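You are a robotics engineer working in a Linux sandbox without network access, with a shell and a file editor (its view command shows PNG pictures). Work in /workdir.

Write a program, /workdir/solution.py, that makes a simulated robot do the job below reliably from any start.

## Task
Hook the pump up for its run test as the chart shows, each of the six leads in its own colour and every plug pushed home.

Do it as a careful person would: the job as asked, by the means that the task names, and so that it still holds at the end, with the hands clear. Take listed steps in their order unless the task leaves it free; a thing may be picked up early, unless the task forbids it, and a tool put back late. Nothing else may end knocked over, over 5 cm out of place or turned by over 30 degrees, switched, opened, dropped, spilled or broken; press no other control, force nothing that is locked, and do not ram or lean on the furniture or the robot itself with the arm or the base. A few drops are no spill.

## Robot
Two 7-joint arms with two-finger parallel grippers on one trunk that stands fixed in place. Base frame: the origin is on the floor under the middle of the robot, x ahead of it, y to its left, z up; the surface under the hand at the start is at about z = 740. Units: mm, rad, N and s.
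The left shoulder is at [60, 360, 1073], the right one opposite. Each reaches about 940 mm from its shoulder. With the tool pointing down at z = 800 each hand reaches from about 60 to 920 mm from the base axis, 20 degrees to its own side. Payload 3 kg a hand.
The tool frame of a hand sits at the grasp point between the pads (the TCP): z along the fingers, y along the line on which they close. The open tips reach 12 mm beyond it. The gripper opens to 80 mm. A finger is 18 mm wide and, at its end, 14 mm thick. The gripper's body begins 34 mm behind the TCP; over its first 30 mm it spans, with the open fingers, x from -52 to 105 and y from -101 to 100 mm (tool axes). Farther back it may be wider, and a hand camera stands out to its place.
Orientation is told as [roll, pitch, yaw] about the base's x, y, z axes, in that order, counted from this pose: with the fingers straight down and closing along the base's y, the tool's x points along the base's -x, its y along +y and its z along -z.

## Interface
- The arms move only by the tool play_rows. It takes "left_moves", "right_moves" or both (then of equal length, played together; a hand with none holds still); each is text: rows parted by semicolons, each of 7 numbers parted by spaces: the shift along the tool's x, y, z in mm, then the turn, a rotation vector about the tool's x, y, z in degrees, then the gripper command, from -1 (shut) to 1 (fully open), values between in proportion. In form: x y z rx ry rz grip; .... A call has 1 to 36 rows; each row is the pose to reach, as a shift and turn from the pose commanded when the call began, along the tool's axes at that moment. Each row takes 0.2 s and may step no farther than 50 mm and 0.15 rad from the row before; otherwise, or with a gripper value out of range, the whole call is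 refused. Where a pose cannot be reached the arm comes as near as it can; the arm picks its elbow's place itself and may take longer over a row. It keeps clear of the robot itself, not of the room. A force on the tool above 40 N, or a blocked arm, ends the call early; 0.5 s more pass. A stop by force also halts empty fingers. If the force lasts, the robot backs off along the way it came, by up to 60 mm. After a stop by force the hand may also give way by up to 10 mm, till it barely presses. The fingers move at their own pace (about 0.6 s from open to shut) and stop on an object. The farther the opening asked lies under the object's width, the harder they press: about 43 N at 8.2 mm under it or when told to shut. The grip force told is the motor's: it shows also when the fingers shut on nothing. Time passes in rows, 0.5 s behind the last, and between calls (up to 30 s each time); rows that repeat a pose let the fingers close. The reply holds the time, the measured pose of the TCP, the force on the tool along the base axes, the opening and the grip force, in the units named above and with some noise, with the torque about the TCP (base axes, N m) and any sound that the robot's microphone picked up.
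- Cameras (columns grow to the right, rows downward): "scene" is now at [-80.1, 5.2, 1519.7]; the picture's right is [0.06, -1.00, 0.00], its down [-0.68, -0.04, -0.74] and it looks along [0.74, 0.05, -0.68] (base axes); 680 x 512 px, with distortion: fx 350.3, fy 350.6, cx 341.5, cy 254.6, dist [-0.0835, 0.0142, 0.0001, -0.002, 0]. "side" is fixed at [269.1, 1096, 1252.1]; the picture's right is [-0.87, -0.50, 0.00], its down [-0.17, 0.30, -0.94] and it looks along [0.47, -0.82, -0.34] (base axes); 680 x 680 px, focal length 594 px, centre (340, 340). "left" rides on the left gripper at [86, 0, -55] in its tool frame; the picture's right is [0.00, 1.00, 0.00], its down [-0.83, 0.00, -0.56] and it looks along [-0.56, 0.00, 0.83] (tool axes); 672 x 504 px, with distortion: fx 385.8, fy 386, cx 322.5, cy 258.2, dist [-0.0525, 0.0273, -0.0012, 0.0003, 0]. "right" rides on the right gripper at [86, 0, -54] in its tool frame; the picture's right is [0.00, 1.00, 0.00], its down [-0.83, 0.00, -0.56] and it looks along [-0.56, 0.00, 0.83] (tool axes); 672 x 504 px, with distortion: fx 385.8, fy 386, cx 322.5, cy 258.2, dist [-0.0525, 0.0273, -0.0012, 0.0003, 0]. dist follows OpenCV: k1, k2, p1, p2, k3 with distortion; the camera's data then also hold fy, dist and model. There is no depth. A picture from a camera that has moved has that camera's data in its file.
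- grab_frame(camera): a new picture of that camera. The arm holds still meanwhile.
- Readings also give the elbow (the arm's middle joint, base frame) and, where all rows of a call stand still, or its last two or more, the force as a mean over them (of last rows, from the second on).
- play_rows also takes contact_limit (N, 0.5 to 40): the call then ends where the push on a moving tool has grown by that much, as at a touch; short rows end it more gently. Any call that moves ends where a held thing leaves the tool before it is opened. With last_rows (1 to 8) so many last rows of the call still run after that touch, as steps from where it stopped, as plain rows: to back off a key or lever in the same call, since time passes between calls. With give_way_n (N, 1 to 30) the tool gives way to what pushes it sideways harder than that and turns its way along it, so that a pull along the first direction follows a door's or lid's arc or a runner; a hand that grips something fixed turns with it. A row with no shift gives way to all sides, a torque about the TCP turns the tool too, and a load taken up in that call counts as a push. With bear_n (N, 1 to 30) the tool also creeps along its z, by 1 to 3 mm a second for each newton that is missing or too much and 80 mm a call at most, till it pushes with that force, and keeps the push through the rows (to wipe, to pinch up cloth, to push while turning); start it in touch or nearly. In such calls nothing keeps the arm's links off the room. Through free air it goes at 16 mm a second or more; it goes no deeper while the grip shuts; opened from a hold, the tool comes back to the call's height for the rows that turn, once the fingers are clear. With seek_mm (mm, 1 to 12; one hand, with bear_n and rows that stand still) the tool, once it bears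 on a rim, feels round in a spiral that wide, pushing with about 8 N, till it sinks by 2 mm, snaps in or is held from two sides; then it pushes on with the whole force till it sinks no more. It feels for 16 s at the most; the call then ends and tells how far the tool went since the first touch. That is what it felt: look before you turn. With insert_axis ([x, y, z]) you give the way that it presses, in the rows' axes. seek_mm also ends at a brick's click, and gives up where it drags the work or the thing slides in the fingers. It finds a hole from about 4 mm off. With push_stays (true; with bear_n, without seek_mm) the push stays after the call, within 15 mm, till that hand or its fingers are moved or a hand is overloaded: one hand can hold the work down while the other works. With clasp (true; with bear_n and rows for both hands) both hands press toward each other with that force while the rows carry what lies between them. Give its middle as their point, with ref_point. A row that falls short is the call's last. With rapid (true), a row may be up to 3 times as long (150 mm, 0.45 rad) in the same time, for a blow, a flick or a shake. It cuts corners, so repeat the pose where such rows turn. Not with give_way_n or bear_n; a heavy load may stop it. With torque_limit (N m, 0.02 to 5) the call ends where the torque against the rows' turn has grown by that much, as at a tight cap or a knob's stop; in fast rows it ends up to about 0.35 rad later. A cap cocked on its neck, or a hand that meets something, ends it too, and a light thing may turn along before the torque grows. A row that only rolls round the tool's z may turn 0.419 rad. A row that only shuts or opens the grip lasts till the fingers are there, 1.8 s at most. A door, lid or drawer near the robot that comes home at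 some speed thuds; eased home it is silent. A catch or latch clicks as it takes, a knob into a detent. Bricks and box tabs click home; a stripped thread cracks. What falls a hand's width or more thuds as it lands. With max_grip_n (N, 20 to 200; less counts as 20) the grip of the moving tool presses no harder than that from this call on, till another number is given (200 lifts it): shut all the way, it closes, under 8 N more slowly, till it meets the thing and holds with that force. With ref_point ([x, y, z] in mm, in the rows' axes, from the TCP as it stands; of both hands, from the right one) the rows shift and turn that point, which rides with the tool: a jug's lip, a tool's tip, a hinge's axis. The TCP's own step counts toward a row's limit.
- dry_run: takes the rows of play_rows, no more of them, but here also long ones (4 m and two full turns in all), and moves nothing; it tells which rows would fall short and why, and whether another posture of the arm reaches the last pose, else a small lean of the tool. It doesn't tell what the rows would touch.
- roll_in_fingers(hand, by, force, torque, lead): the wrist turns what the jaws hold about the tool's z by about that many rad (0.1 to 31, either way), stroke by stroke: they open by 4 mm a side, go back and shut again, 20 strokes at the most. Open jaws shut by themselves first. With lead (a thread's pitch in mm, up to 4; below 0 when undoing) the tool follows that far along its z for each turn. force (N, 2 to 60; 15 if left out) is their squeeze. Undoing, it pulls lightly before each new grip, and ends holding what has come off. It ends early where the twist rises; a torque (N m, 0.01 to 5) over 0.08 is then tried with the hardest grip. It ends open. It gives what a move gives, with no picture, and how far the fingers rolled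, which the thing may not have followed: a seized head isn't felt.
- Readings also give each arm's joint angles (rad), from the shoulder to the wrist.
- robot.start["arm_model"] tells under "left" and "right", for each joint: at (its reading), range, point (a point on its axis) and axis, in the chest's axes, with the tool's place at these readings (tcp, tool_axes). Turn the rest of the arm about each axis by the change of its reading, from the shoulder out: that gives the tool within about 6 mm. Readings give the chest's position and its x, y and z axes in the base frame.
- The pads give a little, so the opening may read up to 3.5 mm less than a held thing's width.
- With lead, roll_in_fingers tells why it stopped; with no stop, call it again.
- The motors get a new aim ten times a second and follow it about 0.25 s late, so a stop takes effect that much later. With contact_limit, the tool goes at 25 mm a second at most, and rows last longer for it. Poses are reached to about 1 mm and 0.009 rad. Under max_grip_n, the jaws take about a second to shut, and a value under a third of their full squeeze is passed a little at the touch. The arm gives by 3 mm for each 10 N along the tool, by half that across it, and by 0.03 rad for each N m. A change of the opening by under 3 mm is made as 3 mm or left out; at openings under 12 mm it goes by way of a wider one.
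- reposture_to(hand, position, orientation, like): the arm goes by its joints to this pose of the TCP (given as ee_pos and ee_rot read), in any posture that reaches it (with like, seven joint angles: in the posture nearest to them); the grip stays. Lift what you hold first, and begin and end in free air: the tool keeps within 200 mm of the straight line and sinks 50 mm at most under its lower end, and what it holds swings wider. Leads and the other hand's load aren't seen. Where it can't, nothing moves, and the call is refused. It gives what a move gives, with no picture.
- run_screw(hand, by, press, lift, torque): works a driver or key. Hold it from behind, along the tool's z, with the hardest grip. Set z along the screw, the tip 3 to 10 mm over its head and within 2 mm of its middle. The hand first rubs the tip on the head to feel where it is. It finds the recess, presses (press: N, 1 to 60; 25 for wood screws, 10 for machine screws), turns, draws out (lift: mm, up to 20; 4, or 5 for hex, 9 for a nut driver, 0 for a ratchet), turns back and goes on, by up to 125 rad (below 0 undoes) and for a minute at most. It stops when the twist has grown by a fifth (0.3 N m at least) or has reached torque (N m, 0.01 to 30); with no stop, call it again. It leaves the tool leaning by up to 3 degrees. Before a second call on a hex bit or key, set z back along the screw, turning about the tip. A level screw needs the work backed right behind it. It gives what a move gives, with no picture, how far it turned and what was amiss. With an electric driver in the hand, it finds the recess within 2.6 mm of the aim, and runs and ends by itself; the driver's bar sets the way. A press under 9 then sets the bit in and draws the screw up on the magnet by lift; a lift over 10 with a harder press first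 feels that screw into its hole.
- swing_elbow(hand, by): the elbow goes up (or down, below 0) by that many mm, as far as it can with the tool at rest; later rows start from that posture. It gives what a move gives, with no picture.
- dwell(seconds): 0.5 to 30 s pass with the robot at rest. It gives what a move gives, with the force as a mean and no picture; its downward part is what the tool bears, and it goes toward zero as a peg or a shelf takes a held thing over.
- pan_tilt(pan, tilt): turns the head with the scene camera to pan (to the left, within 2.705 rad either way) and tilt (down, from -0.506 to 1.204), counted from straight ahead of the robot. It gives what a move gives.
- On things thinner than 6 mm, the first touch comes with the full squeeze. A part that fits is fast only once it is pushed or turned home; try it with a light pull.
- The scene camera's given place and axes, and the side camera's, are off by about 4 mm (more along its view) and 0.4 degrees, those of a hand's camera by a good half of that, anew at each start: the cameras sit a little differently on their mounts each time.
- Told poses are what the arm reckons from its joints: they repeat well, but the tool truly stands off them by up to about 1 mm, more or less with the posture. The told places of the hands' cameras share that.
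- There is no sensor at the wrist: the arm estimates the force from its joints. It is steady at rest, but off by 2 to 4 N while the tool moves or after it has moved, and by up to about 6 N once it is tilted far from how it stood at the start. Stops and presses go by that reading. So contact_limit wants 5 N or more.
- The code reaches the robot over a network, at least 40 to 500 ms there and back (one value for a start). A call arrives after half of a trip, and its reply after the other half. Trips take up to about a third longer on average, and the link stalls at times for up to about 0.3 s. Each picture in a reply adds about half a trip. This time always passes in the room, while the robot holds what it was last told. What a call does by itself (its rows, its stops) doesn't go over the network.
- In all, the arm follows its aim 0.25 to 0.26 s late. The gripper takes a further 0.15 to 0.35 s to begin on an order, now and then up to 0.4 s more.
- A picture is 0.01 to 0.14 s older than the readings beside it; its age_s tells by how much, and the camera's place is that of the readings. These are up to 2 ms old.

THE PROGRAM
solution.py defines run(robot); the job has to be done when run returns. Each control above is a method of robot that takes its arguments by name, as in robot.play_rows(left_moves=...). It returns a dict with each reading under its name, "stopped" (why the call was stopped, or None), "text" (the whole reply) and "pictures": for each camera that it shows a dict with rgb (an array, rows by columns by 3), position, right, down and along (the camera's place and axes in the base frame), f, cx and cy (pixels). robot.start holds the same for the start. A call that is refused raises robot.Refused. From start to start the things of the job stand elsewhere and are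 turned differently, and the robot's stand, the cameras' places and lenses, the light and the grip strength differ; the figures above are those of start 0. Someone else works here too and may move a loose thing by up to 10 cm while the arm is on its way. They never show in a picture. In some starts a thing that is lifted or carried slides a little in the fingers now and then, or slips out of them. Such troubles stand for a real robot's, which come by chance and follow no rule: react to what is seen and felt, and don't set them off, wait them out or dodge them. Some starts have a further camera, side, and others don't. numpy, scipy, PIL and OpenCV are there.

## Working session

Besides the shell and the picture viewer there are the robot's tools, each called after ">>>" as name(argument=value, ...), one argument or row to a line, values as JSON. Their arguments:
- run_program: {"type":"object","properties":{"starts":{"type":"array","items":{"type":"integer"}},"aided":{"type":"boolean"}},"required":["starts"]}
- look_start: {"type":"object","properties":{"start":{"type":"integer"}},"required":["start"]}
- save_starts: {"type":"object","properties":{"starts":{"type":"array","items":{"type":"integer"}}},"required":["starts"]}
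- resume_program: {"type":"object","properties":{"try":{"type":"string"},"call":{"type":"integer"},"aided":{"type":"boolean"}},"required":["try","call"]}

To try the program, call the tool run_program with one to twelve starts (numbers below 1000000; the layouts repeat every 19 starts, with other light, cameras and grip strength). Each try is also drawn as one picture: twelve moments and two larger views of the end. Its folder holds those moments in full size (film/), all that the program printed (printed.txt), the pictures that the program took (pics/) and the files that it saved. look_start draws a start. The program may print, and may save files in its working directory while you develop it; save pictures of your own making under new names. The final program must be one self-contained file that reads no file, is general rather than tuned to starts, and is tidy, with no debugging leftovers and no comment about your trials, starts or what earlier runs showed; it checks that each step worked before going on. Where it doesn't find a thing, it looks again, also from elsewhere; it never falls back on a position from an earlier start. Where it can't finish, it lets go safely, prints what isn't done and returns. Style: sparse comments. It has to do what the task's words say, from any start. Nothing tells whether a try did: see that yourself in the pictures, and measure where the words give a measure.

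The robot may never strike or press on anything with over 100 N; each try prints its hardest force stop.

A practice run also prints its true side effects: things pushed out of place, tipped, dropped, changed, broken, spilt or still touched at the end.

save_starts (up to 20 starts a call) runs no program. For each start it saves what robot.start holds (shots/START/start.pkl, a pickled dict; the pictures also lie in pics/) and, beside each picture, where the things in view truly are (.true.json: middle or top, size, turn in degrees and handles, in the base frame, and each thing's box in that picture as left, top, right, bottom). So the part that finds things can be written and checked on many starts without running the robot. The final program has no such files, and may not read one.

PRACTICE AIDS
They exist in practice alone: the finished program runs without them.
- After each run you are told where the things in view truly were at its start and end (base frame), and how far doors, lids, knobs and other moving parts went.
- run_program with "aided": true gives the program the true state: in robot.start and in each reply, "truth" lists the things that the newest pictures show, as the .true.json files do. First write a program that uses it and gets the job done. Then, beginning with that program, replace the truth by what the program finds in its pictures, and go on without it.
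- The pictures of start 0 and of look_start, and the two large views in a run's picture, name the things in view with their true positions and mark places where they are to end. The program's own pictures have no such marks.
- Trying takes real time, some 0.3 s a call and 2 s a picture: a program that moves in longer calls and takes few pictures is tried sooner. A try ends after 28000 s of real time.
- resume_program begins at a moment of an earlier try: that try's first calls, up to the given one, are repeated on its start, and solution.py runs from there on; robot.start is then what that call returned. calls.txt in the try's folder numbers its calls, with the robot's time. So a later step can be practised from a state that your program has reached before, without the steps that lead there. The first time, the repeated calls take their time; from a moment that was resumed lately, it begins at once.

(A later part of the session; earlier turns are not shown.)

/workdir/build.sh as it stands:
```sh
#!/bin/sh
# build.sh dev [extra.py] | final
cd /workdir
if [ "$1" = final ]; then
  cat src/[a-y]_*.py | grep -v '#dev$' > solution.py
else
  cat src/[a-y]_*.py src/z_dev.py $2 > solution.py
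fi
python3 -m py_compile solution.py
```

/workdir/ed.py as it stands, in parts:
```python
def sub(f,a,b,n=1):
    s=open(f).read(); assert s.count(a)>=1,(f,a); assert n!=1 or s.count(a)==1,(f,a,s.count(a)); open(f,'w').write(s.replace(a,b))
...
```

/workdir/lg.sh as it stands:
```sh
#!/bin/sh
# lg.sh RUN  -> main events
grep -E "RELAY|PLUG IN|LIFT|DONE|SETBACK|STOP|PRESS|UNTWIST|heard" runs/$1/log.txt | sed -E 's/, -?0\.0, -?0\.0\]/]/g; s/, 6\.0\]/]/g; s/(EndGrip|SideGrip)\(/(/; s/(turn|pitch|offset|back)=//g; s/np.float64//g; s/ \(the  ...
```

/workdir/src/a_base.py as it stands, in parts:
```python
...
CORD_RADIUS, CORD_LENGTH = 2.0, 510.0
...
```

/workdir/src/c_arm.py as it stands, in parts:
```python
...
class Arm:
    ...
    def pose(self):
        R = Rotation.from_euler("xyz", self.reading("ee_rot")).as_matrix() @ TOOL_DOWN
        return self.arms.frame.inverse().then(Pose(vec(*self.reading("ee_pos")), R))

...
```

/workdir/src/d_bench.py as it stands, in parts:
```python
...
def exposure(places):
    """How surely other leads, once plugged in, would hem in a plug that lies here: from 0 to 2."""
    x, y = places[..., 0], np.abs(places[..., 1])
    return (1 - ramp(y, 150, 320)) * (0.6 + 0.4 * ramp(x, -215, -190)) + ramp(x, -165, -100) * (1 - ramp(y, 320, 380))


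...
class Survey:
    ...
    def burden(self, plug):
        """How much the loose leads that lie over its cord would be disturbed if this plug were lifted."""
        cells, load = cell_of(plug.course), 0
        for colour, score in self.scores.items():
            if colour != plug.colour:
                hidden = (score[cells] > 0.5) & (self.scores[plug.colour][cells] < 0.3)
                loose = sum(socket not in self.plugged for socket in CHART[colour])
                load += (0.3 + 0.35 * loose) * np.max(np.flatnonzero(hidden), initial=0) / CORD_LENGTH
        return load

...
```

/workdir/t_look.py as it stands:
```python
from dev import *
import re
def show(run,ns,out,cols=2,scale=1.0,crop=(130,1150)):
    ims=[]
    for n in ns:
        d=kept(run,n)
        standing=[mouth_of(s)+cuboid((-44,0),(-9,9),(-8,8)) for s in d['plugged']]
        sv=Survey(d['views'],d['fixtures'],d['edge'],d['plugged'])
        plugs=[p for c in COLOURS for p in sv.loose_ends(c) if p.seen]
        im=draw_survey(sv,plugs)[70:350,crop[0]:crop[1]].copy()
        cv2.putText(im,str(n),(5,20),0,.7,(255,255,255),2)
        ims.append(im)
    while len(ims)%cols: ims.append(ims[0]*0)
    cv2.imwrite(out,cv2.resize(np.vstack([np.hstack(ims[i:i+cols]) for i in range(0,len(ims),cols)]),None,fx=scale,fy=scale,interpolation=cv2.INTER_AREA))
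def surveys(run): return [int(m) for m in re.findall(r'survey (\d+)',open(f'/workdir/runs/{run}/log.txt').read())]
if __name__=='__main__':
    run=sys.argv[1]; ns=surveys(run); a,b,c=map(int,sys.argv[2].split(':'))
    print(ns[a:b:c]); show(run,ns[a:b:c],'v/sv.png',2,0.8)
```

```bash
cd /workdir && cat src/g_job.py src/z_dev.py
```

```text
# ---------------------------------------------------------------- the job

MOST_STEPS, MOST_TRIES = 80, 6
TUG = 90  # mm that a plug is dragged by its lead's other end


def plugging_grips(socket):
    return TESTER_GRIPS if socket.startswith("tester") else PLUGGING_GRIPS


def way_up(grip, plug, tool):
    return [tool.moved(shift) for shift in grip.shifts_up(plug)]


def way_to_socket(lifted, socket):
    """From over a plug's place along the boxes and down to where the camera sees both plug and socket."""
    mouth, (low, high, _) = mouth_of(socket), box_of(socket)
    showing = Pose(mouth + (-100, np.copysign(57, (low + high) / 2 - mouth[1]), 22), tool_axes(0, pitch_of(lifted)))
    return [Pose(vec(min(lifted.p[0], CARRY_X), lifted.p[1], CARRY_Z), lifted.R),
            Pose(vec(CARRY_X, showing.p[1], CARRY_Z), showing.R), showing]


class Job:
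    def __init__(self, robot):
        self.arms = Arms(robot)
        _ARMS.append(self.arms)  #dev
        self.plugged = {}  # socket: whether its plug is known to be home
        self.tries = Counter()
        self.busy = None

    # ------------------------------------------------------------ looking

    def post(self, arm, x, y, pitch):
        """A pose for looking at the bench, y mm to the arm's own side of the rig's middle, or as near as it reaches."""
        y = max(y, 20 - arm.side * self.arms.frame.p[1])
        return camera_over(x, y * arm.side, 350, pitch)

    def views_from(self, poses):
        for arm in poses:
            arm.opening = 80
        for _ in range(3):
            stopped = self.arms.move({arm: [Pose(vec(*arm.aim.p[:2], max(arm.aim.p[2], 170)), arm.aim.R), pose]
                                      for arm, pose in poses.items()})
            if not stopped:
                break
            for arm, pose in poses.items():
                if f"({arm.name} hand)" in stopped:
                    note("CLEAR", arm.name, arm.pose)  #dev
                    arm.come_clear()
                elif stopped == FELL_SHORT and not arm.is_at(pose):
                    note("UNTWIST", arm.name, arm.pose, pose)  #dev
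                    arm.untwist(arm.rest)
        return [arm.look() for arm in poses]

    def set_up(self):
        arms, start = self.arms, self.arms.readings
        uncalibrated = [arm for arm in arms if not arm.calibrate(start)]
        views = [arm.look(start) for arm in arms]
        rig = find_rig(views, BENCH_Z)
        for shift in (0, 200, -200):
            if rig is None:
                views = self.views_from({arm: camera_over(420, 230 * arm.side + shift, BENCH_Z + 370, 0) for arm in arms})
                rig = find_rig(views, BENCH_Z)
        if rig is None:
            raise Setback("the sockets are nowhere to be seen")
        arms.work_in(fit_rig(views, rig, SOCKETS, vec(5, 5, 2, 0.01, 0.01, 0.5), (8, 4, 2))[0])
        views = self.views_from({arm: self.post(arm, -345, 250, 0) for arm in arms})
        for arm in uncalibrated:
            arm.calibrate()
        self.edge = find_front_edge(views) or -200
        self.posts = {arm: self.post(arm, -190, 235, -15) for arm in arms}
        self.fixtures = find_fixtures(views + self.views_from(self.posts))
        note("frame", arms.frame, "edge", self.edge, keep("setup", views=views, fixtures=self.fixtures))  #dev

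    def look_over(self):
        """Finds the loose plugs, from further poses too if some are missing."""
        views = self.views_from(self.posts)
        self.survey_from(views)
        if sum(plug.seen for plug in self.plugs) + len(self.plugged) < len(SOCKETS):
            views += self.views_from({arm: self.post(arm, -250, 420, -8) for arm in self.arms})
            self.survey_from(views)
        note("survey", keep("survey", views=views, plugged=dict(self.plugged), edge=self.edge, fixtures=self.fixtures, tries=dict(self.tries)), sum(p.seen for p in self.plugs), "loose", len(self.plugged), "in")  #dev

    def survey_from(self, views):
        survey = Survey(views, self.fixtures, self.edge, self.plugged)
        self.plugs = [plug for colour in COLOURS for plug in survey.loose_ends(colour)]
        self.room = Room(survey, [plug for plug in self.plugs if plug.seen], self.plugged, self.fixtures)
        for plug in self.room.plugs:
            plug.grip, plug.crowded = self.room.best_grip(plug, plugging_grips(plug.socket))

    def inspect(self):
        """Looks closely at the plugs in their sockets; returns the mouths and depths of those to press again."""
        doubtful = {}
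        for low, high, _ in BOXES:
            sockets = [socket for socket, y in SOCKETS.items() if low < y < high]
            for x, z, pitch in ((-128, 205, -6), (-170, 240, 0)):
                pose = camera_over(x, (low + high) / 2, z, pitch)
                way = [pose.moved((-30, 0, 60)), pose]
                arm = self.hand_for(way, pose.p[1])
                if arm:
                    self.start_with(arm, way, 80)
                    doubtful.update(self.judge(arm.look(), sockets))
                    arm.go(way[0])
                    break
        return doubtful

    def judge(self, view, sockets):
        rig, _ = fit_rig([view], ORIGIN, sockets, vec(1.5, 1.5, 1.5, 0.01, 0.01, 0.2), (5, 3, 2), self.plugged)
        note("inspect", keep("inspect", view=view, rig=rig), rig, _)  #dev
        for socket in set(sockets) & set(self.plugged):
            colour, mouth, mendings = COLOUR_OF[socket], rig.at(mouth_of(socket)), self.tries["mend", socket]
            depth, share = depth_in_socket(view, colour, mouth)
            note("  look", socket, depth, share, self.plugged[socket])  #dev
            shows = share > (0.33 if colour == "black" else 0.4)
            if shows:
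                self.plugged[socket] = depth > PROUD and (self.plugged[socket] or mendings > 0)
            if not (shows and self.plugged[socket]) and mendings < (1 if self.plugged[socket] else 5):
                yield socket, (mouth, min(depth, HOME_DEPTH) if shows else HOME_DEPTH)

    # ------------------------------------------------------------ choosing

    def hand_for(self, way, y):
        """The hand that can go this way, by preference the one on the side of y."""
        for arm in sorted(self.arms, key=lambda arm: -arm.side * self.arms.frame.at((0, y, 0))[1]):
            in_range = all(arm.side * self.arms.frame.at(pose.p)[1] > -260 for pose in way)
            if in_range and self.room.passable(arm.rows_along(way, 25, 10)) and arm.can_go(way):
                return arm
        return None

    def hand_to_plug_in(self, grip, pose, socket):
        tool = grip.on(pose)
        up = way_up(grip, pose, tool)
        way = way_to_socket(up[-1], socket)
        at_socket = Pose(mouth_of(socket) + (-30, 0, 30), way[-1].R)
        return self.hand_for([*hover_over(tool), tool, *up, *way, at_socket], (tool.p[1] + at_socket.p[1]) / 2)

    def start_with(self, arm, way, opening, later=()):
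        """Sets one hand on its way, and takes the other aside if they would come close."""
        self.busy, arm.opening = arm, opening
        idle = self.arms.other(arm)
        if min(idle.side * (idle.aim.p[1] - pose.p[1]) for pose in (*way, *later)) < 370:
            idle.go(idle.rest)
        arm.go(way[0])
        arm.go(*way[1:], step=25)

    def place_cost(self, socket, heights, places, ahead):
        """How ill these places and directions suit a plug that waits to go into this socket."""
        own_y, socket_y = (self.arms.frame.at(points)[..., 1] for points in (places, mouth_of(socket)))
        reached = [(side * socket_y > -140) & (side * own_y > np.where(side * ahead[:, 1] > 0, -20, -140))
                   for side in HANDS.values()]
        return (self.room.crowding(heights, places, ahead) + 5 * ~np.any(reached, 0)
                + 0.06 * np.maximum(self.edge + 50 - places[:, 0], 0) + 1.2 * exposure(places))

    def parking_costs(self, plug, heights, places, yaws, tug):
        here, ahead, twin = plug.pose.p, toward(yaws), plug.twin
        moved, turn = np.linalg.norm(places - here, axis=1), np.abs(wrap(yaws - heading(plug.pose.R[:, 0])))
        span, reach = np.linalg.norm((places - plug.other_end)[:, :2], axis=1), CORD_LENGTH + 20 - 50 * plug.anchored
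        drag = np.maximum(span - reach, 0)
        slack = np.maximum(min(np.linalg.norm(here - plug.other_end), reach - 10) - span, 0)
        cost = (self.place_cost(plug.socket, heights, places, ahead) + self.room.overlaying(plug, places, ahead)
                + 0.002 * moved + 0.008 * turn + 3 * ((moved < 40) & (turn < 30))
                + 1.5 * (np.sum(ahead * (places - plug.other_end), 1) < 0) + (slack / 55) ** 2)
        if tug:
            return np.where(drag > TUG / 2, cost + 0.1 * np.abs(drag - TUG), np.inf)
        if not (twin and twin.seen):
            return cost + (1 if plug.anchored else 0.05) * drag
        dragged = twin.pose.p + drag[:, None] * unit(places - plug.other_end)
        return cost + 0.006 * drag + (drag / 100) ** 2 + 2 * exposure(dragged)

    def parking_places(self, plug, heights, tug=False):
        """Poses in which the plug would lie ready to be plugged in, best first."""
        spots = grid(np.arange(self.edge + 28, CARRY_X + 3, 6), np.arange(-564, 565, 12), BODY_FLAT)
        places, yaws = np.vstack([spots, spots]), np.repeat((84, -84), len(spots))
        cost = self.parking_costs(plug, heights, places, yaws, tug)
        for _ in range(12):
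            best = np.argmin(cost)
            if np.isinf(cost[best]):
                return
            place = Pose(places[best], turned(yaws[best]))
            grips = self.room.grips_for(place, plugging_grips(plug.socket), heights, ON_A_CORD)
            note("   park", place, cost[best], len(grips))  #dev
            if grips and (tug or self.hand_to_plug_in(grips[0], place, plug.socket)):
                yield place
            cost[(np.linalg.norm(places - place.p, axis=1) < 30) & (yaws == yaws[best])] = np.inf

    def steps_for(self, plug):
        """What could be done with this plug, each with its rank: the lowest goes first."""
        tugs = 2 * self.tries["tug", plug.socket]
        if not plug.seen:
            rank = 0 if plug.hanging else 9.5 if plug.anchored else 14
            return [(rank, self.lift_out), (rank + 3 + tugs, self.tug), (rank + 5, self.haul_out)]
        twin, burden = plug.twin, self.room.survey.burden(plug)
        rank = 10 - 2 * exposure(plug.pose.p) + burden
        steps = []
        if plug.grip:
            course, drag = plug.foreseen()
            rank += 2 * self.room.harm(plug, course) + 0.6 * plug.crowded
            if twin:
                rank += 2 * (exposure(twin.pose.p + drag) - exposure(twin.pose.p)) + (np.linalg.norm(drag) / 150) ** 2
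                rank += not twin.seen
            steps.append((rank, self.plug_in))
        rank = 1 + plug.pose.p[0] / 100 + 0.4 * burden if plug.near_boxes else rank + (2.6 if plug.grip else 1.5)
        return steps + [(rank, self.relay), (rank + 2, self.relay_over_cords), (rank + 3 + tugs, self.tug),
                        (rank + 3.5, self.lift_out), (rank + 9, self.relay_through_cords), (rank + 12, self.haul_out)]

    def choices(self):
        steps = [(rank + 2.1 * self.tries[action.__name__, plug.socket], action, plug)
                 for plug in self.plugs for rank, action in self.steps_for(plug)]
        return sorted(steps, key=lambda step: step[0])

    # ------------------------------------------------------------ the steps: each returns False if it can't begin

    def plug_in(self, plug):
        grip, tool, mouth = plug.grip, plug.grip.on(plug.pose), mouth_of(plug.socket)
        arm = self.hand_to_plug_in(grip, plug.pose, plug.socket)
        if arm is None:
            return False
        way = way_to_socket(way_up(grip, plug.pose, tool)[-1], plug.socket)
        note("PLUG IN", plug.colour, plug.socket, arm.name, plug.pose, grip, "crowded" * plug.crowded)  #dev
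        self.start_with(arm, hover_over(tool), grip.opening, [way[-1], Pose(mouth, way[-1].R)])
        held = take(arm, plug, grip, plug.crowded)
        taken = arm.aim
        arm.go(*way_up(grip, plug.pose, taken), *way, step=CARRY_STEP)
        view = arm.look()
        rig, share = fit_rig([view], ORIGIN, [plug.socket], vec(0.01, 2, 2, 0.01, 0.01, 0.01), (8, 4, 2))
        mouth = rig.at(mouth) if share > 0.55 else mouth
        note("mouth", mouth - mouth_of(plug.socket), share, "F", arm.force)  #dev
        held = see_in_hand(arm, view, plug.colour, held, True) or (held if plug.colour == "black" else None)
        if sits_well(held) and self.insert(arm, plug.socket, held, mouth):
            return True
        arm.go(way[1], way[0], step=CARRY_STEP)
        put_down(arm, taken, grip.opening)
        raise Setback("the plug sat badly in the fingers")

    def insert(self, arm, socket, held, mouth):
        """Puts the held plug into its socket and lets go, or else backs off with it; tells which."""
        colour = COLOUR_OF[socket]
        black = colour == "black"
        arm.go(lined_up(held, mouth, -45).moved((0, 0, 18)), lined_up(held, mouth, -12).moved((0, 0, 12)), step=12)
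        for attempt, (dy, dz) in enumerate(((0, 0), (0, 0), (0, -1.8), (0, 1.8), (1.8, 0), (-1.8, 0))):
            aim = mouth + (0, dy, dz)
            arm.go(lined_up(held, aim, -8).moved((0, 0, SOCKET_RADIUS * black)), step=20)
            seen = see_in_hand(arm, arm.look(), colour, held, attempt > 0 or arm.gap < 11.4)
            held = seen if sits_well(seen) else held
            allowed = depth_allowed(held, socket)
            if allowed < 6 or (attempt and held is not seen and not black):
                break
            arm.go(lined_up(held, aim, -3), step=20)
            push = Push(arm, held, aim)
            note("tip", arm.pose.then(held).at((PIN_TIP, 0, 0)) - aim, "allowed", allowed, "pitch", pitch_of(arm.pose))  #dev
            if push.start(min(allowed, 10.5)):
                self.plugged[socket] = False
                self.plugged[socket] = push.finish() if allowed > HOME_DEPTH else self.arms.snapped
                depth = min(push.depth, HOME_DEPTH - 2)
                push.let_go()
                if not self.plugged[socket]:
                    self.press(arm, socket, aim, depth)
                back_away(arm)
                note("DONE", socket, self.plugged.get(socket))  #dev
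                return True
            arm.go(lined_up(held, aim, -6), step=20)
        arm.go(arm.aim.moved((-20, 0, 20)), step=12)
        return False

    def press(self, arm, socket, mouth, depth):
        push = grip_in_socket(arm, mouth, depth)
        if push is None:
            del self.plugged[socket]
            return
        self.plugged[socket] |= push.finish()
        push.let_go()

    def replug(self, arm, socket, mouth, depth):
        """For a plug that stands proud though it was pressed: a cord may be caught behind its shoulder."""
        push = grip_in_socket(arm, mouth, depth)
        del self.plugged[socket]
        if push:
            pull_and_shed(arm)
            if not self.insert(arm, socket, push.held, mouth):
                raise Setback("the plug didn't go back in")

    def mend(self, socket, mouth, depth):
        way = [Pose(mouth + offset, tool_axes(0, 38)) for offset in ((-75, 0, 110), (depth - 45, 0, 28))]
        self.tries["mend", socket] += 1
        arm = self.hand_for(way, mouth[1])
        if arm:
            note("PRESS", socket, depth, self.tries["mend", socket])  #dev
            self.start_with(arm, way, SIDE_OPENING)
            if self.tries["mend", socket] % 2 == 0 and depth < PROUD:
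                self.replug(arm, socket, mouth, depth)
            else:
                self.press(arm, socket, mouth, depth)
                back_away(arm)

    def carrying_grips(self, plug, allowed):
        """One grip of each kind and direction that has room and is in reach; after each try another comes first."""
        grips = {}
        for kind in TOP_GRIPS, SKEW_GRIPS, END_GRIPS, CORD_GRIPS * (allowed == CLEAR):
            heights = self.room.heights(plug, plug.colour if kind == CORD_GRIPS else None)
            fitting = self.room.grips_for(plug.pose, kind, heights, allowed)
            for grip in sorted(fitting, key=lambda grip: abs(wrap(heading(plug.pose.R[:, 0]) + square(grip).turn))):
                grips.setdefault((type(grip), square(grip).turn), grip)
        tools = {grip: grip.on(plug.pose) for grip in grips.values()}
        grips = [grip for grip, tool in tools.items() if self.hand_for([*hover_over(tool), tool], tool.p[1])]
        tried = sum(count for (name, socket), count in self.tries.items() if "relay" in name and socket == plug.socket)
        first = max(tried - 1, 0) % max(len(grips), 1)
        return grips[first:] + grips[:first]

    def relay(self, plug, allowed=CLEAR, tug=False):
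        """Carries a plug that can't be plugged in from where it lies to where it can."""
        grips, heights = self.carrying_grips(plug, allowed), self.room.heights(plug, plug.colour)
        for place in self.parking_places(plug, heights, tug) if grips else ():
            for grip in grips:
                tool, target = grip.on(plug.pose), square(grip).on(place)
                carry = [*way_up(grip, plug.pose, tool), target.moved((0, 0, 65))]
                fits = self.room.grips_for(place, [square(grip)], heights, ON_A_CORD)
                arm = fits and self.hand_for([*hover_over(tool), tool, *carry, target], tool.p[1])
                if arm:
                    note("RELAY", "tug" * tug, plug.colour, arm.name, plug.pose, "to", place, grip)  #dev
                    self.start_with(arm, hover_over(tool), grip.opening, [target])
                    take(arm, plug, grip, allowed > CLEAR and isinstance(grip, SideGrip))
                    arm.go(*way_up(grip, plug.pose, arm.aim), carry[-1], step=CARRY_STEP)
                    if not holds(arm, grip):
                        raise Setback("the plug slipped out")
                    put_down(arm, target, grip.opening)
                    return True
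        return False

    def relay_over_cords(self, plug):
        return self.relay(plug, ON_A_CORD)

    def relay_through_cords(self, plug):
        return self.relay(plug, THROUGH_CORDS)

    def tug(self, plug):
        """Drags a plug that no grip fits out of its place by the other end of its lead."""
        return bool(plug.twin and plug.twin.seen and not plug.hanging) and self.relay(plug.twin, tug=True)

    def haul_out(self, plug):
        return self.lift_out(plug, CORD_LENGTH)

    def lift_out(self, plug, within=110):
        """Lifts a plug that is hidden, hemmed in or off the bench by its cord, and lays it down in the open."""
        pinches = list(islice(self.room.pinches(plug, within), 8))
        places = list(islice(self.parking_places(plug, self.room.heights(plug, plug.colour)), 4)) if pinches else []
        for along, tool in pinches:
            for place in places:
                way = way_by_cord(plug, along, tool, place)
                arm = self.hand_for([*hover_over(tool), tool, *way], tool.p[1])
                if arm:
                    note("LIFT", plug.colour, arm.name, "pinch", tool, along, "of", len(plug.course), "+", plug.unseen_cord, "to", place, "via", *way[1:])  #dev
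                    self.start_with(arm, hover_over(tool), CordGrip.opening, way)
                    take_cord(arm, plug.colour, tool)
                    if arm.move(*way, step=15, contact_limit=14):
                        raise Setback("the cord didn't follow")
                    arm.set_fingers(CordGrip.opening)
                    arm.go(arm.aim.moved((0, 0, 90)), step=25)
                    return True
        return False

    # ------------------------------------------------------------ the whole

    def let_go(self):
        """Lowers what the busy hand may hold, opens it and lifts it clear."""
        arm = self.busy
        if arm is None:
            return
        arm.aim = arm.pose
        if arm.opening == 0:
            in_socket = arm.pose.p[0] > -42 and 30 < arm.pose.p[2] < 62 and arm.gap < 15
            if arm.gap > 1 and arm.pose.p[2] > 30 and not in_socket:
                over = vec(np.clip(arm.aim.p[0], self.edge + 60, CARRY_X), *arm.aim.p[1:])
                arm.move(Pose(over, arm.aim.R), Pose(vec(*over[:2], 34), arm.aim.R), step=15, contact_limit=14)
                arm.move(arm.aim.moved((0, 0, -16)), step=2, contact_limit=5)
            arm.set_fingers(max(arm.gap + 9, SIDE_OPENING))
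        arm.come_clear()

    def step(self):
        """Does the next thing that needs doing; tells whether there was one."""
        self.look_over()
        for _, action, plug in self.choices():
            key = action.__name__, plug.socket
            if self.tries[key] < MOST_TRIES:
                self.tries[key] += 1
                if action(plug):
                    return True
                self.tries[key] -= 1
        doubtful = self.inspect()
        for socket, (mouth, depth) in doubtful.items():
            self.mend(socket, mouth, depth)
        return bool(doubtful)

    def work(self):
        self.set_up()
        for _ in range(MOST_STEPS):
            try:
                if not self.step():
                    break
            except (Setback, self.arms.robot.Refused) as setback:
                print("Trying anew:", setback)
                note("SETBACK", setback)  #dev
                self.let_go()
            self.busy = None
        for arm in self.arms:
            arm.opening = 80
        self.arms.move({arm: [post] for arm, post in self.posts.items()})


def run(robot):
    robot = Spy(robot)  #dev
    job = Job(robot)
    try:
        job.work()
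    except (Setback, robot.Refused) as setback:
        print("Stopped:", setback)
    undone = [f"{COLOUR_OF[socket]} plug in {socket}" for socket in SOCKETS if not job.plugged.get(socket)]
    print("Not done: " + ", ".join(undone) if undone else "All six leads are plugged home.")


import pickle, time, os
_T0 = time.time(); _N = [0]; _ARMS = []
def _vd(v):
    d = dict(v.__dict__); d['features'] = {}; d['rgb'] = d['rgb'].astype(np.uint8); d['tool'] = tuple(d['tool']); return d
def _plain(x):
    if isinstance(x, View): return ('View', _vd(x))
    if isinstance(x, Pose): return ('Pose', tuple(x))
    if isinstance(x, (list, tuple)): return [_plain(y) for y in x]
    if isinstance(x, dict): return {k: _plain(y) for k, y in x.items()}
    return x
def keep(tag, **things):
    _N[0] += 1
    pickle.dump(_plain(things), open(f'{_N[0]:03d}_{tag}.pkl', 'wb'))
    return _N[0]
def ypr(R):
    r = Rotation.from_matrix(R).as_euler('xyz', degrees=True); return np.array([r[2], -r[1], r[0]]).round(1)
def _fmt(x):
    if isinstance(x, Pose): return f'{x.p.round(1).tolist()}{ypr(x.R).tolist()}'
    if isinstance(x, np.ndarray): return str(x.round(1).tolist())
    if isinstance(x, (float, np.floating)): return f'{x:.2f}'
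    return str(x)
_LOG = open('log.txt', 'a', buffering=1)
_CALLS = [0]
def note(*things):
    t = _ARMS[0].readings['time_s'] if _ARMS else 0
    _LOG.write(f'[{t:.0f}s c{_CALLS[0]}] ' + ' '.join(map(_fmt, things)) + '\n')
class Spy:
    def __init__(s, robot): s.robot, s.start, s.Refused, s.truth = robot, robot.start, robot.Refused, None
    def __getattr__(s, name):
        def call(**kw):
            r = getattr(s.robot, name)(**kw); _CALLS[0] += 1
            if r.get('stopped') and 'as much as was asked' not in r['stopped']: note('   STOP', r['stopped'][:200])
            for l in r['text'].split('\n'):
                if l.startswith('heard') and 'snap' not in l: note('  ', l[:80])
            if name == 'dry_run' and 'would fall short' in r['text']: note('   dry:', ' | '.join(l[:150] for l in r['text'].split('\n') if 'fall short' in l))
            if r.get('truth'): s.truth = r['truth']
            return r
        return call
def truth_near(arms, colour, p):
    T = [x for x in (arms.robot.truth or []) if x['name'] == colour + ' test plug']
    if not T: return ''
    x = min(T, key=lambda x: np.linalg.norm(arms.frame.local(x['centre']) - p))
    return f"TRUTH {arms.frame.local(x['centre']).round(1).tolist()} yaw {x['yaw']} tilt {x['tilt']} {x.get('foot_top_z')}"
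```

```bash
cd /workdir && cat ed.py && python3 - <<'EOF'
from ed import *
sub(D, """                load += (0.3 + 0.35 * loose) * np.max(np.flatnonzero(hidden), initial=0) / CORD_LENGTH
""", """                if hidden.sum() > 3:
                    load += (0.3 + 0.35 * loose) * np.flatnonzero(hidden)[-1] / CORD_LENGTH
""")
sub(G, "rank = 10 - 2 * exposure(plug.pose.p) + burden\n", "rank = 10 - 2 * exposure(plug.pose.p) + 1.5 * burden\n")
EOF
./build.sh dev && cat t_rank.py && ls runs | tail -30
```

```text
def sub(f,a,b,n=1):
    s=open(f).read(); assert s.count(a)>=1,(f,a); assert n!=1 or s.count(a)==1,(f,a,s.count(a)); open(f,'w').write(s.replace(a,b))
def between(f,start,end,new):
    s=open(f).read(); a=s.index(start); b=s.index(end,a); open(f,'w').write(s[:a]+new+s[b:])
A,B,C,D,E,F,G=('src/'+n+'.py' for n in 'a_base b_fit c_arm d_bench e_grips f_hands g_job'.split())
from t_fake import *
from t_look import surveys
from t_pred import px
run=sys.argv[1]; a,b,c=map(int,sys.argv[2].split(':')); ims=[]
for n in surveys(run)[a:b:c]:
    j=job_at(run,n); j.tries.clear()
    im=draw_survey(j.room.survey,[])[70:350].copy()
    ch=j.choices(); best={}
    for r,act,p in ch: best.setdefault(p.socket,(r,act,p))
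    for r,act,p in best.values():
        t=f'{r:.1f}'+('' if act.__name__=='plug_in' else 'R')+('c' if p.grip and p.crowded else '')+('!' if p.seen and j.room.covered(p) else '')
        q=px(p.pose.p); cv2.putText(im,t,(int(q[0])-20,int(q[1])-10),0,.55,(255,0,255),2)
    for r,act,p in ch[:1]:
        if act.__name__=='plug_in': cv2.polylines(im,[px(p.foreseen()[0])],False,(255,0,255),2)
    im=im[:,100:1180].copy(); cv2.putText(im,str(n),(5,20),0,.7,(255,255,255),2); ims.append(im)
while len(ims)%2: ims.append(ims[0]*0)
cv2.imwrite('v/a.png',cv2.resize(np.vstack([np.hstack(ims[i:i+2]) for i in range(0,len(ims),2)]),None,fx=.8,fy=.8,interpolation=cv2.INTER_AREA))
008_start0
008_start11
009_start0
009_start18
009_start4
009_start5
010_start0
011_start0
012_start0
012_start18
012_start4
012_start5
013_start18
014_start18
015_start18
016_start0
016_start11
016_start18
016_start4
017_start18
018_start1
018_start2
018_start3
018_start4
018_start6
018_start7
018_start8
018_start9
019_start2
020_start2
```

>>> run_program(
  starts=[1,2,4,5,10,12,13,14],
)

```text
start 1: the program ran to its end; ended at 1327 s after 820 calls; force stops 0; side effects: none; picture: runs/021_start1/film.png
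truly, at the start (base frame, mm): red test lead middle [743.0, -106.0, 744.0]; red test plug middle [713.0, 166.0, 746.0], turned 22.0 degrees; red test plug middle [724.0, -384.0, 746.0], turned 176.0 degrees; blue test lead middle [760.0, 151.0, 743.0]; blue test plug middle [786.0, 429.0, 746.0], turned -5.0 degrees; blue test plug middle [723.0, -125.0, 746.0], turned 167.0 degrees; green test lead middle [614.0, 45.0, 743.0]; green test plug middle [615.0, 324.0, 746.0], turned 0.0 degrees; green test plug middle [615.0, -235.0, 746.0], turned -180.0 degrees; yellow test lead middle [589.0, -59.0, 743.0]; yellow test plug middle [574.0, 220.0, 746.0], turned 3.0 degrees; yellow test plug middle [604.0, -338.0, 746.0], turned -177.0 degrees; white test lead middle [695.0, 29.0, 744.0]; white test plug middle [691.0, 307.0, 746.0], turned 3.0 degrees; white test plug middle [715.0, -248.0, 746.0], turned -178.0 degrees; black test lead middle [702.0, -28.0, 743.0]
truly, at the end (base frame, mm): red test lead middle [698.0, 38.0, 763.0]; red test plug middle [774.0, 190.0, 782.0], turned 90.0 degrees; red test plug middle [774.0, -114.0, 782.0], turned -90.0 degrees; blue test lead middle [678.0, 27.0, 759.0]; blue test plug middle [774.0, 152.0, 782.0], turned -90.0 degrees; blue test plug middle [774.0, -152.0, 782.0], turned -90.0 degrees; green test lead middle [686.0, -52.0, 756.0]; green test plug middle [774.0, 114.0, 782.0], turned -90.0 degrees; green test plug middle [774.0, -265.0, 782.0], turned -91.0 degrees; yellow test lead middle [669.0, 95.0, 764.0]; yellow test plug middle [774.0, 266.0, 782.0], turned -90.0 degrees; yellow test plug middle [774.0, 19.0, 782.0], turned -90.0 degrees; white test lead middle [645.0, -68.0, 757.0]; white test plug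 middle [774.0, -19.0, 782.0], turned -90.0 degrees; white test plug middle [774.0, -190.0, 782.0], turned -90.0 degrees; black test lead middle [696.0, 0.0, 767.0]
Trying anew: the plug isn't where it was seen
Trying anew: the plug sat badly in the fingers
Trying anew: the plug sat badly in the fingers
Trying anew: the fingers didn't close on the plug
Trying anew: the fingers didn't close on the plug
Trying anew: the fingers didn't close on the plug
Trying anew: the fingers didn't close on the plug
Trying anew: the fingers didn't close on the plug
Trying anew: the fingers didn't close on the plug
Trying anew: the fingers didn't close on the plug
Trying anew: the fingers didn't close on the plug
Trying anew: the fingers didn't close on the plug
Trying anew: the fingers didn't close on the plug
Trying anew: the plug isn't where it was seen
Trying anew: the plug sat badly in the fingers
Trying anew: the plug sat badly in the fingers
Trying anew: the fingers didn't close on the cord
All six leads are plugged home.

start 2: the program ran to its end; ended at 1625 s after 1164 calls; force stops 4, the hardest at 59 N; side effects: none; picture: runs/021_start2/film.png
truly, at the start (base frame, mm): red test lead middle [724.0, -25.0, 743.0]; red test plug middle [695.0, 251.0, 746.0], turned 1.0 degrees; red test plug middle [751.0, -302.0, 746.0], turned -174.0 degrees; blue test lead middle [695.0, -59.0, 745.0]; blue test plug middle [770.0, 208.0, 746.0], turned -24.0 degrees; blue test plug middle [675.0, -337.0, 746.0], turned -177.0 degrees; green test lead middle [612.0, 73.0, 743.0]; green test plug middle [615.0, 353.0, 746.0], turned -1.0 degrees; green test plug middle [609.0, -206.0, 746.0], turned 179.0 degrees; yellow test lead middle [581.0, -5.0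, 743.0]; yellow test plug middle [578.0, 275.0, 746.0], turned 1.0 degrees; yellow test plug middle [585.0, -284.0, 746.0], turned -179.0 degrees; white test lead middle [738.0, 119.0, 743.0]; white test plug middle [717.0, 398.0, 746.0], turned 4.0 degrees; white test plug middle [758.0, -159.0, 746.0], turned -176.0 degrees; black test lead middle [662.0, -74.0, 744.0]
truly, at the end (base frame, mm): red test lead middle [675.0, -10.0, 756.0]; red test plug middle [773.0, 190.0, 782.0], turned -90.0 degrees; red test plug middle [774.0, -114.0, 782.0], turned -90.0 degrees; blue test lead middle [659.0, -19.0, 758.0]; blue test plug middle [774.0, 152.0, 782.0], turned 90.0 degrees; blue test plug middle [774.0, -152.0, 782.0], turned 0.0 degrees; green test lead middle [708.0, -72.0, 757.0]; green test plug middle [774.0, 114.0, 782.0], turned -90.0 degrees; green test plug middle [774.0, -266.0, 782.0], turned -90.0 degrees; yellow test lead middle [699.0, 98.0, 773.0]; yellow test plug middle [773.0, 19.0, 782.0], turned -90.0 degrees; yellow test plug middle [774.0, 266.0, 782.0], turned -90.0 degrees; white test lead middle [710.0, -45.0, 765.0]; white test plug middle [774.0, -19.0, 782.0], turned -90.0 degrees; white test plug middle [774.0, -190.0, 782.0], turned 90.0 degrees; black test lead middle [671.0, 5.0, 760.0]
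Trying anew: stopped in row 4 (left hand): the force on the tool passed its limit at 40 N (the readings are from after the stop); the commanded pose is now the measured one
Trying anew: a hand fell short of its aim
Trying anew: stopped in row 5 (left hand): the held thing left the tool; the commanded pose is now the measured one
Trying anew: the plug sat badly in the fingers
Trying anew: the plug sat badly in the fingers
Trying anew: stopped in row 6 (right hand): the held thing left the tool; the commanded pose is now the measured one
Trying anew: the plug sat badly in the fingers
Trying anew: the fingers didn't close on the plug
Trying anew: stopped in row 20 (left hand): the force on the tool passed its limit at 51 N (the readings are from after the stop); the commanded pose is now the measured one
Trying anew: stopped in row 14 (right hand): the force on the tool passed its limit at 45 N (the readings are from after the stop); the commanded pose is now the measured one
Trying anew: stopped in row 20 (right hand): the held thing left the tool; the commanded pose is now the measured one
Trying anew: the plug isn't where it was seen
Trying anew: the plug isn't where it was seen
Trying anew: stopped in row 13 (right hand): the force on the tool passed its limit at 59 N (the readings are from after the stop); the commanded pose is now the measured one
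Not done: black plug in pump Z2

start 4: the program ran to its end; ended at 687 s after 467 calls; force stops 0; side effects: none; picture: runs/021_start4/film.png
truly, at the start (base frame, mm): red test lead middle [757.0, -118.0, 743.0]; red test plug middle [737.0, 161.0, 746.0], turned 6.0 degrees; red test plug middle [770.0, -397.0, 746.0], turned -177.0 degrees; blue test lead middle [727.0, 97.0, 743.0]; blue test plug middle [730.0, 375.0, 746.0], turned -1.0 degrees; blue test plug middle [724.0, -181.0, 746.0], turned -177.0 degrees; green test lead middle [589.0, 57.0, 743.0]; green test plug middle [579.0, 335.0, 746.0], turned 2.0 degrees; green test plug middle [599.0, -222.0, 746.0], turned -179.0 degrees; yellow test lead middle [594.0, -158.0, 733.0]; yellow test plug middle [526.0, 7.0, 607.0], turned 14.0 degrees; yellow test plug middle [672.0, -415.0, 746.0], turned -171.0 degrees; white test lead middle [718.0, 162.0, 744.0]; white test plug middle [697.0, 440.0, 746.0], turned 3.0 degrees; white test plug middle [734.0, -112.0, 746.0], turned 171.0 degrees; black test lead middle [645.0, -46.0, 743.0]
truly, at the end (base frame, mm): red test lead middle [646.0, 32.0, 758.0]; red test plug middle [774.0, 190.0, 782.0], turned -90.0 degrees; red test plug middle [774.0, -114.0, 782.0], turned -90.0 degrees; blue test lead middle [698.0, -42.0, 758.0]; blue test plug middle [773.0, 152.0, 782.0], turned -90.0 degrees; blue test plug middle [774.0, -152.0, 782.0], turned -89.0 degrees; green test lead middle [677.0, -82.0, 757.0]; green test plug middle [774.0, 114.0, 782.0], turned -89.0 degrees; green test plug middle [774.0, -266.0, 782.0], turned -90.0 degrees; yellow test lead middle [637.0, 137.0, 765.0]; yellow test plug middle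 [774.0, 266.0, 782.0], turned 92.0 degrees; yellow test plug middle [774.0, 19.0, 782.0], turned 90.0 degrees; white test lead middle [713.0, -20.0, 759.0]; white test plug middle [774.0, -19.0, 782.0], turned -90.0 degrees; white test plug middle [774.0, -189.0, 782.0], turned -91.0 degrees; black test lead middle [707.0, 0.0, 759.0]
All six leads are plugged home.

start 5: the program ran to its end; ended at 904 s after 522 calls; force stops 0; side effects: none; picture: runs/021_start5/film.png
truly, at the start (base frame, mm): red test lead middle [769.0, -76.0, 744.0]; red test plug middle [778.0, 203.0, 747.0], turned -1.0 degrees; red test plug middle [767.0, -356.0, 746.0], turned 180.0 degrees; blue test lead middle [761.0, 153.0, 744.0]; blue test plug middle [762.0, 432.0, 746.0], turned 0.0 degrees; blue test plug middle [760.0, -125.0, 746.0], turned -176.0 degrees; green test lead middle [594.0, 24.0, 743.0]; green test plug middle [577.0, 303.0, 746.0], turned 6.0 degrees; green test plug middle [610.0, -255.0, 746.0], turned -177.0 degrees; yellow test lead middle [581.0, -80.0, 743.0]; yellow test plug middle [564.0, 199.0, 746.0], turned 9.0 degrees; yellow test plug middle [588.0, -359.0, 746.0], turned -179.0 degrees; white test lead middle [735.0, 15.0, 744.0]; white test plug middle [751.0, 294.0, 746.0], turned 1.0 degrees; white test plug middle [711.0, -263.0, 746.0], turned 178.0 degrees; black test lead middle [721.0, 23.0, 743.0]
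truly, at the end (base frame, mm): red test lead middle [672.0, 21.0, 768.0]; red test plug middle [774.0, 190.0, 782.0], turned 89.0 degrees; red test plug middle [775.0, -114.0, 782.0], turned -90.0 degrees; blue test lead middle [665.0, 2.0, 771.0]; blue test plug middle [774.0, 152.0, 782.0], turned -90.0 degrees; blue test plug middle [774.0, -152.0, 782.0], turned 89.0 degrees; green test lead middle [670.0, -69.0, 755.0]; green test plug middle [774.0, 114.0, 782.0], turned -90.0 degrees; green test plug middle [775.0, -266.0, 782.0], turned -90.0 degrees; yellow test lead middle [676.0, 82.0, 758.0]; yellow test plug middle [774.0, 266.0, 782.0], turned -89.0 degrees; yellow test plug middle [774.0, 19.0, 782.0], turned -89.0 degrees; white test lead middle [683.0, -43.0, 754.0]; white test plug middle [774.0, -19.0, 782.0], turned -90.0 degrees; white test plug middle [774.0, -190.0, 782.0], turned -90.0 degrees; black test lead middle [705.0, 0.0, 760.0]
Trying anew: the plug isn't where it was seen
All six leads are plugged home.

start 10: the program ran to its end; ended at 725 s after 482 calls; force stops 0; side effects: none; picture: runs/021_start10/film.png
truly, at the start (base frame, mm): red test lead middle [744.0, -126.0, 743.0]; red test plug middle [774.0, 152.0, 746.0], turned -6.0 degrees; red test plug middle [714.0, -404.0, 746.0], turned 174.0 degrees; blue test lead middle [740.0, -43.0, 746.0]; blue test plug middle [736.0, 235.0, 746.0], turned -173.0 degrees; blue test plug middle [738.0, -321.0, 746.0], turned 7.0 degrees; green test lead middle [593.0, 83.0, 743.0]; green test plug middle [580.0, 362.0, 746.0], turned 3.0 degrees; green test plug middle [608.0, -196.0, 746.0], turned -177.0 degrees; yellow test lead middle [576.0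, -53.0, 743.0]; yellow test plug middle [540.0, 221.0, 746.0], turned 22.0 degrees; yellow test plug middle [576.0, -332.0, 746.0], turned 179.0 degrees; white test lead middle [718.0, 91.0, 743.0]; white test plug middle [685.0, 369.0, 746.0], turned 9.0 degrees; white test plug middle [733.0, -187.0, 747.0], turned 178.0 degrees; black test lead middle [627.0, -103.0, 743.0]
truly, at the end (base frame, mm): red test lead middle [679.0, 10.0, 757.0]; red test plug middle [774.0, 190.0, 782.0], turned -91.0 degrees; red test plug middle [774.0, -114.0, 782.0], turned -89.0 degrees; blue test lead middle [650.0, 1.0, 759.0]; blue test plug middle [774.0, 152.0, 782.0], turned -90.0 degrees; blue test plug middle [774.0, -152.0, 782.0], turned 91.0 degrees; green test lead middle [670.0, -62.0, 770.0]; green test plug middle [774.0, 114.0, 782.0], turned -90.0 degrees; green test plug middle [774.0, -266.0, 782.0], turned 30.0 degrees; yellow test lead middle [574.0, 10.0, 673.0]; yellow test plug middle [516.0, 15.0, 432.0], turned 70.0 degrees; yellow test plug middle [774.0, 19.0, 782.0], turned -90.0 degrees; white test lead middle [644.0, -62.0, 761.0]; white test plug middle [774.0, -19.0, 782.0], turned -90.0 degrees; white test plug middle [774.0, -190.0, 782.0], turned -90.0 degrees; black test lead middle [706.0, -1.0, 764.0]
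Trying anew: the fingers didn't close on the plug
Trying anew: the fingers didn't close on the plug
Not done: yellow plug in tester AUX

start 12: the program ran to its end; ended at 812 s after 494 calls; force stops 1, the hardest at 40 N; side effects: none; picture: runs/021_start12/film.png
truly, at the start (base frame, mm): red test lead middle [715.0, -24.0, 743.0]; red test plug middle [689.0, 254.0, 746.0], turned 5.0 degrees; red test plug middle [741.0, -302.0, 746.0], turned -175.0 degrees; blue test lead middle [743.0, 89.0, 744.0]; blue test plug middle [723.0, 367.0, 746.0], turned 6.0 degrees; blue test plug middle [763.0, -189.0, 746.0], turned -176.0 degrees; green test lead middle [723.0, 228.0, 743.0]; green test plug middle [673.0, 503.0, 746.0], turned 10.0 degrees; green test plug middle [776.0, -46.0, 746.0], turned -172.0 degrees; yellow test lead middle [581.0, 47.0, 743.0]; yellow test plug middle [576.0, 326.0, 746.0], turned 1.0 degrees; yellow test plug middle [586.0, -233.0, 746.0], turned -179.0 degrees; white test lead middle [744.0, 217.0, 744.0]; white test plug middle [753.0, 496.0, 746.0], turned -3.0 degrees; white test plug middle [733.0, -61.0, 746.0], turned 178.0 degrees; black test lead middle [641.0, -51.0, 743.0]
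truly, at the end (base frame, mm): red test lead middle [655.0, 64.0, 755.0]; red test plug middle [774.0, 240.0, 782.0], turned -90.0 degrees; red test plug middle [774.0, -64.0, 782.0], turned -90.0 degrees; blue test lead middle [688.0, 54.0, 754.0]; blue test plug middle [774.0, 202.0, 782.0], turned 104.0 degrees; blue test plug middle [774.0, -102.0, 782.0], turned -90.0 degrees; green test lead middle [709.0, 11.0, 769.0]; green test plug middle [774.0, 164.0, 782.0], turned -90.0 degrees; green test plug middle [774.0, -216.0, 782.0], turned 89.0 degrees; yellow test lead middle [673.0, 137.0, 759.0]; yellow test plug middle [774.0, 316.0, 782.0], turned -90.0 degrees; yellow test plug middle [774.0, 69.0, 782.0], turned -90.0 degrees; white test lead middle [684.0, 25.0, 763.0]; white test plug middle [774.0, 31.0, 782.0], turned -90.0 degrees; white test plug middle [774.0, -140.0, 782.0], turned -90.0 degrees; black test lead middle [716.0, 47.0, 756.0]
Trying anew: the fingers didn't close on the plug
All six leads are plugged home.

start 13: the program ran to its end; ended at 612 s after 435 calls; force stops 0; side effects: none; picture: runs/021_start13/film.png
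truly, at the start (base frame, mm): red test lead middle [688.0, -127.0, 744.0]; red test plug middle [741.0, 146.0, 746.0], turned -4.0 degrees; red test plug middle [630.0, -400.0, 746.0], turned 169.0 degrees; blue test lead middle [714.0, -24.0, 743.0]; blue test plug middle [689.0, 254.0, 746.0], turned 2.0 degrees; blue test plug middle [744.0, -301.0, 746.0], turned -174.0 degrees; green test lead middle [607.0, 80.0, 743.0]; green test plug middle [606.0, 359.0, 746.0], turned 0.0 degrees; green test plug middle [611.0, -200.0, 746.0], turned -178.0 degrees; yellow test lead middle [592.0, 6.0, 743.0]; yellow test plug middle [580.0, 285.0, 746.0], turned 3.0 degrees; yellow test plug middle [605.0, -273.0, 746.0], turned -174.0 degrees; white test lead middle [758.0, 180.0, 743.0]; white test plug middle [773.0, 459.0, 746.0], turned -3.0 degrees; white test plug middle [741.0, -99.0, 746.0], turned 177.0 degrees; black test lead middle [700.0, 35.0, 743.0]
truly, at the end (base frame, mm): red test lead middle [656.0, 27.0, 759.0]; red test plug middle [774.0, 190.0, 782.0], turned -91.0 degrees; red test plug middle [774.0, -114.0, 782.0], turned -89.0 degrees; blue test lead middle [655.0, -22.0, 759.0]; blue test plug middle [774.0, 152.0, 782.0], turned -90.0 degrees; blue test plug middle [774.0, -152.0, 782.0], turned -90.0 degrees; green test lead middle [677.0, -57.0, 757.0]; green test plug middle [774.0, 114.0, 782.0], turned -90.0 degrees; green test plug middle [774.0, -266.0, 782.0], turned -90.0 degrees; yellow test lead middle [642.0, 124.0, 759.0]; yellow test plug middle [774.0, 266.0, 782.0], turned -90.0 degrees; yellow test plug middle [774.0, 19.0, 782.0], turned -90.0 degrees; white test lead middle [652.0, -63.0, 763.0]; white test plug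 middle [774.0, -19.0, 782.0], turned -90.0 degrees; white test plug middle [774.0, -190.0, 782.0], turned 90.0 degrees; black test lead middle [709.0, 1.0, 759.0]
All six leads are plugged home.

start 14: the program ran to its end; ended at 892 s after 574 calls; force stops 1, the hardest at 43 N; side effects: none; picture: runs/021_start14/film.png
truly, at the start (base frame, mm): red test lead middle [763.0, -106.0, 743.0]; red test plug middle [772.0, 174.0, 746.0], turned -2.0 degrees; red test plug middle [753.0, -385.0, 746.0], turned 178.0 degrees; blue test lead middle [742.0, 4.0, 743.0]; blue test plug middle [758.0, 283.0, 746.0], turned -3.0 degrees; blue test plug middle [726.0, -274.0, 746.0], turned 177.0 degrees; green test lead middle [597.0, 35.0, 744.0]; green test plug middle [571.0, 310.0, 746.0], turned 4.0 degrees; green test plug middle [603.0, -227.0, 746.0], turned 147.0 degrees; yellow test lead middle [586.0, -74.0, 744.0]; yellow test plug middle [597.0, 202.0, 746.0], turned -15.0 degrees; yellow test plug middle [585.0, -353.0, 746.0], turned -180.0 degrees; white test lead middle [714.0, 88.0, 744.0]; white test plug middle [667.0, 364.0, 746.0], turned 9.0 degrees; white test plug middle [757.0, -186.0, 746.0], turned 180.0 degrees; black test lead middle [661.0, -102.0, 743.0]
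truly, at the end (base frame, mm): red test lead middle [669.0, 57.0, 759.0]; red test plug middle [774.0, 190.0, 782.0], turned 91.0 degrees; red test plug middle [774.0, -114.0, 782.0], turned -90.0 degrees; blue test lead middle [672.0, -4.0, 761.0]; blue test plug middle [774.0, 152.0, 782.0], turned -90.0 degrees; blue test plug middle [774.0, -152.0, 782.0], turned -90.0 degrees; green test lead middle [682.0, -63.0, 759.0]; green test plug middle [774.0, 114.0, 782.0], turned -90.0 degrees; green test plug middle [774.0, -266.0, 782.0], turned -90.0 degrees; yellow test lead middle [646.0, 114.0, 759.0]; yellow test plug middle [774.0, 266.0, 782.0], turned -90.0 degrees; yellow test plug middle [774.0, 19.0, 782.0], turned -90.0 degrees; white test lead middle [702.0, -39.0, 757.0]; white test plug middle [774.0, -19.0, 782.0], turned -90.0 degrees; white test plug middle [774.0, -190.0, 782.0], turned 90.0 degrees; black test lead middle [697.0, -2.0, 768.0]
Trying anew: the fingers didn't close on the plug
Trying anew: the cord didn't follow
Trying anew: the plug isn't where it was seen
Trying anew: the plug sat badly in the fingers
All six leads are plugged home.
```

```bash
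cd /workdir && sed -i 's/UNTWIST|heard/UNTWIST|CLEAR|heard/' lg.sh && ./lg.sh 021_start10 170
```

```text
[8s c18] RELAY  red right [-70.4, -402.2][-94.7] to [-119.0, -384.0][-84.0] (180, 0, 0)
[39s c39] RELAY  blue left [-48.7, 232.2][96.5] to [-167.0, 252.0][84.0] (-90, 30, 4)
[66s c57] RELAY  blue right [-49.1, -277.7][-74.9] to [-137.0, -240.0][-84.0] (90, 30, 4)
[90s c75] RELAY  white right [-51.9, -183.5][-90.2] to [-125.0, -144.0][-84.0] (90, 30, 4)
[115s c93] RELAY  red left [-10.3, 142.9][84.6] to [-185.0, 168.0][84.0] (-90, 35.3, -5)
[129s c100] SETBACK the fingers didn't close on the plug
[145s c109] RELAY  red left [-9.9, 143.1][84.4] to [-185.0, 168.0][84.0] (-90, 35.3, -5)
[159s c116] SETBACK the fingers didn't close on the plug
[174s c125] RELAY  red left [-10.7, 143.2][84.4] to [-185.0, 168.0][84.0] (-90, 34, -3)
[202s c142] PLUG IN yellow capacitor C1 right [-209.8, -329.9][-90.6] (0, 29, 8) 
[239s c161] DONE capacitor C1 True
[245s c168] PLUG IN white pump Z1 right [-120.0, -153.4][-120.4] (0, 29, 8) crowded
[280s c186] DONE pump Z1 True
[286s c197] RELAY  white left [-96.5, 308.7][82.6] to [-119.0, 252.0][84.0] SkewGrip(-18, 31, 3)
[316s c216] PLUG IN white capacitor C2 left [-118.0, 253.5][83.9] (0, 29, 8) 
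[347s c233] DONE capacitor C2 True
[352s c240] PLUG IN blue pump U2 right [-137.4, -241.6][-121.5] (0, 29, 8) 
[390s c259] DONE pump U2 True
[396s c266] PLUG IN red tester L left [-182.9, 175.6][77.8] (0, 33, 11) crowded
[430s c285] DONE tester L True
[437s c297] RELAY  red right [-120.2, -237.5][-83.5] to [-209.0, -252.0][-84.0] (180, 0, 0)
[470s c318] PLUG IN black pump Z2 right [-171.7, -378.8][-92.4] (0, 29, 8) 
[501s c335] DONE pump Z2 True
[506s c342] PLUG IN black tester COM left [-138.3, 180.3][92.1] (0, 33, 11) 
[538s c359] DONE tester COM True
[543s c366] PLUG IN red pump U1 right [-212.5, -255.2][-97.8] (0, 29, 8) 
[575s c383] DONE pump U1 True
[581s c390] PLUG IN blue tester N left [-178.6, 256.2][86.7] (0, 33, 11) crowded
[618s c410] DONE tester N True
[624s c417] PLUG IN green tester PE left [-205.9, 357.4][93.3] (0, 33, 11) 
[659s c435] DONE tester PE True
[665s c442] PLUG IN green pump PE right [-184.5, -196.8][-85.5] (0, 29, 8) 
[697s c459] DONE pump PE True
```

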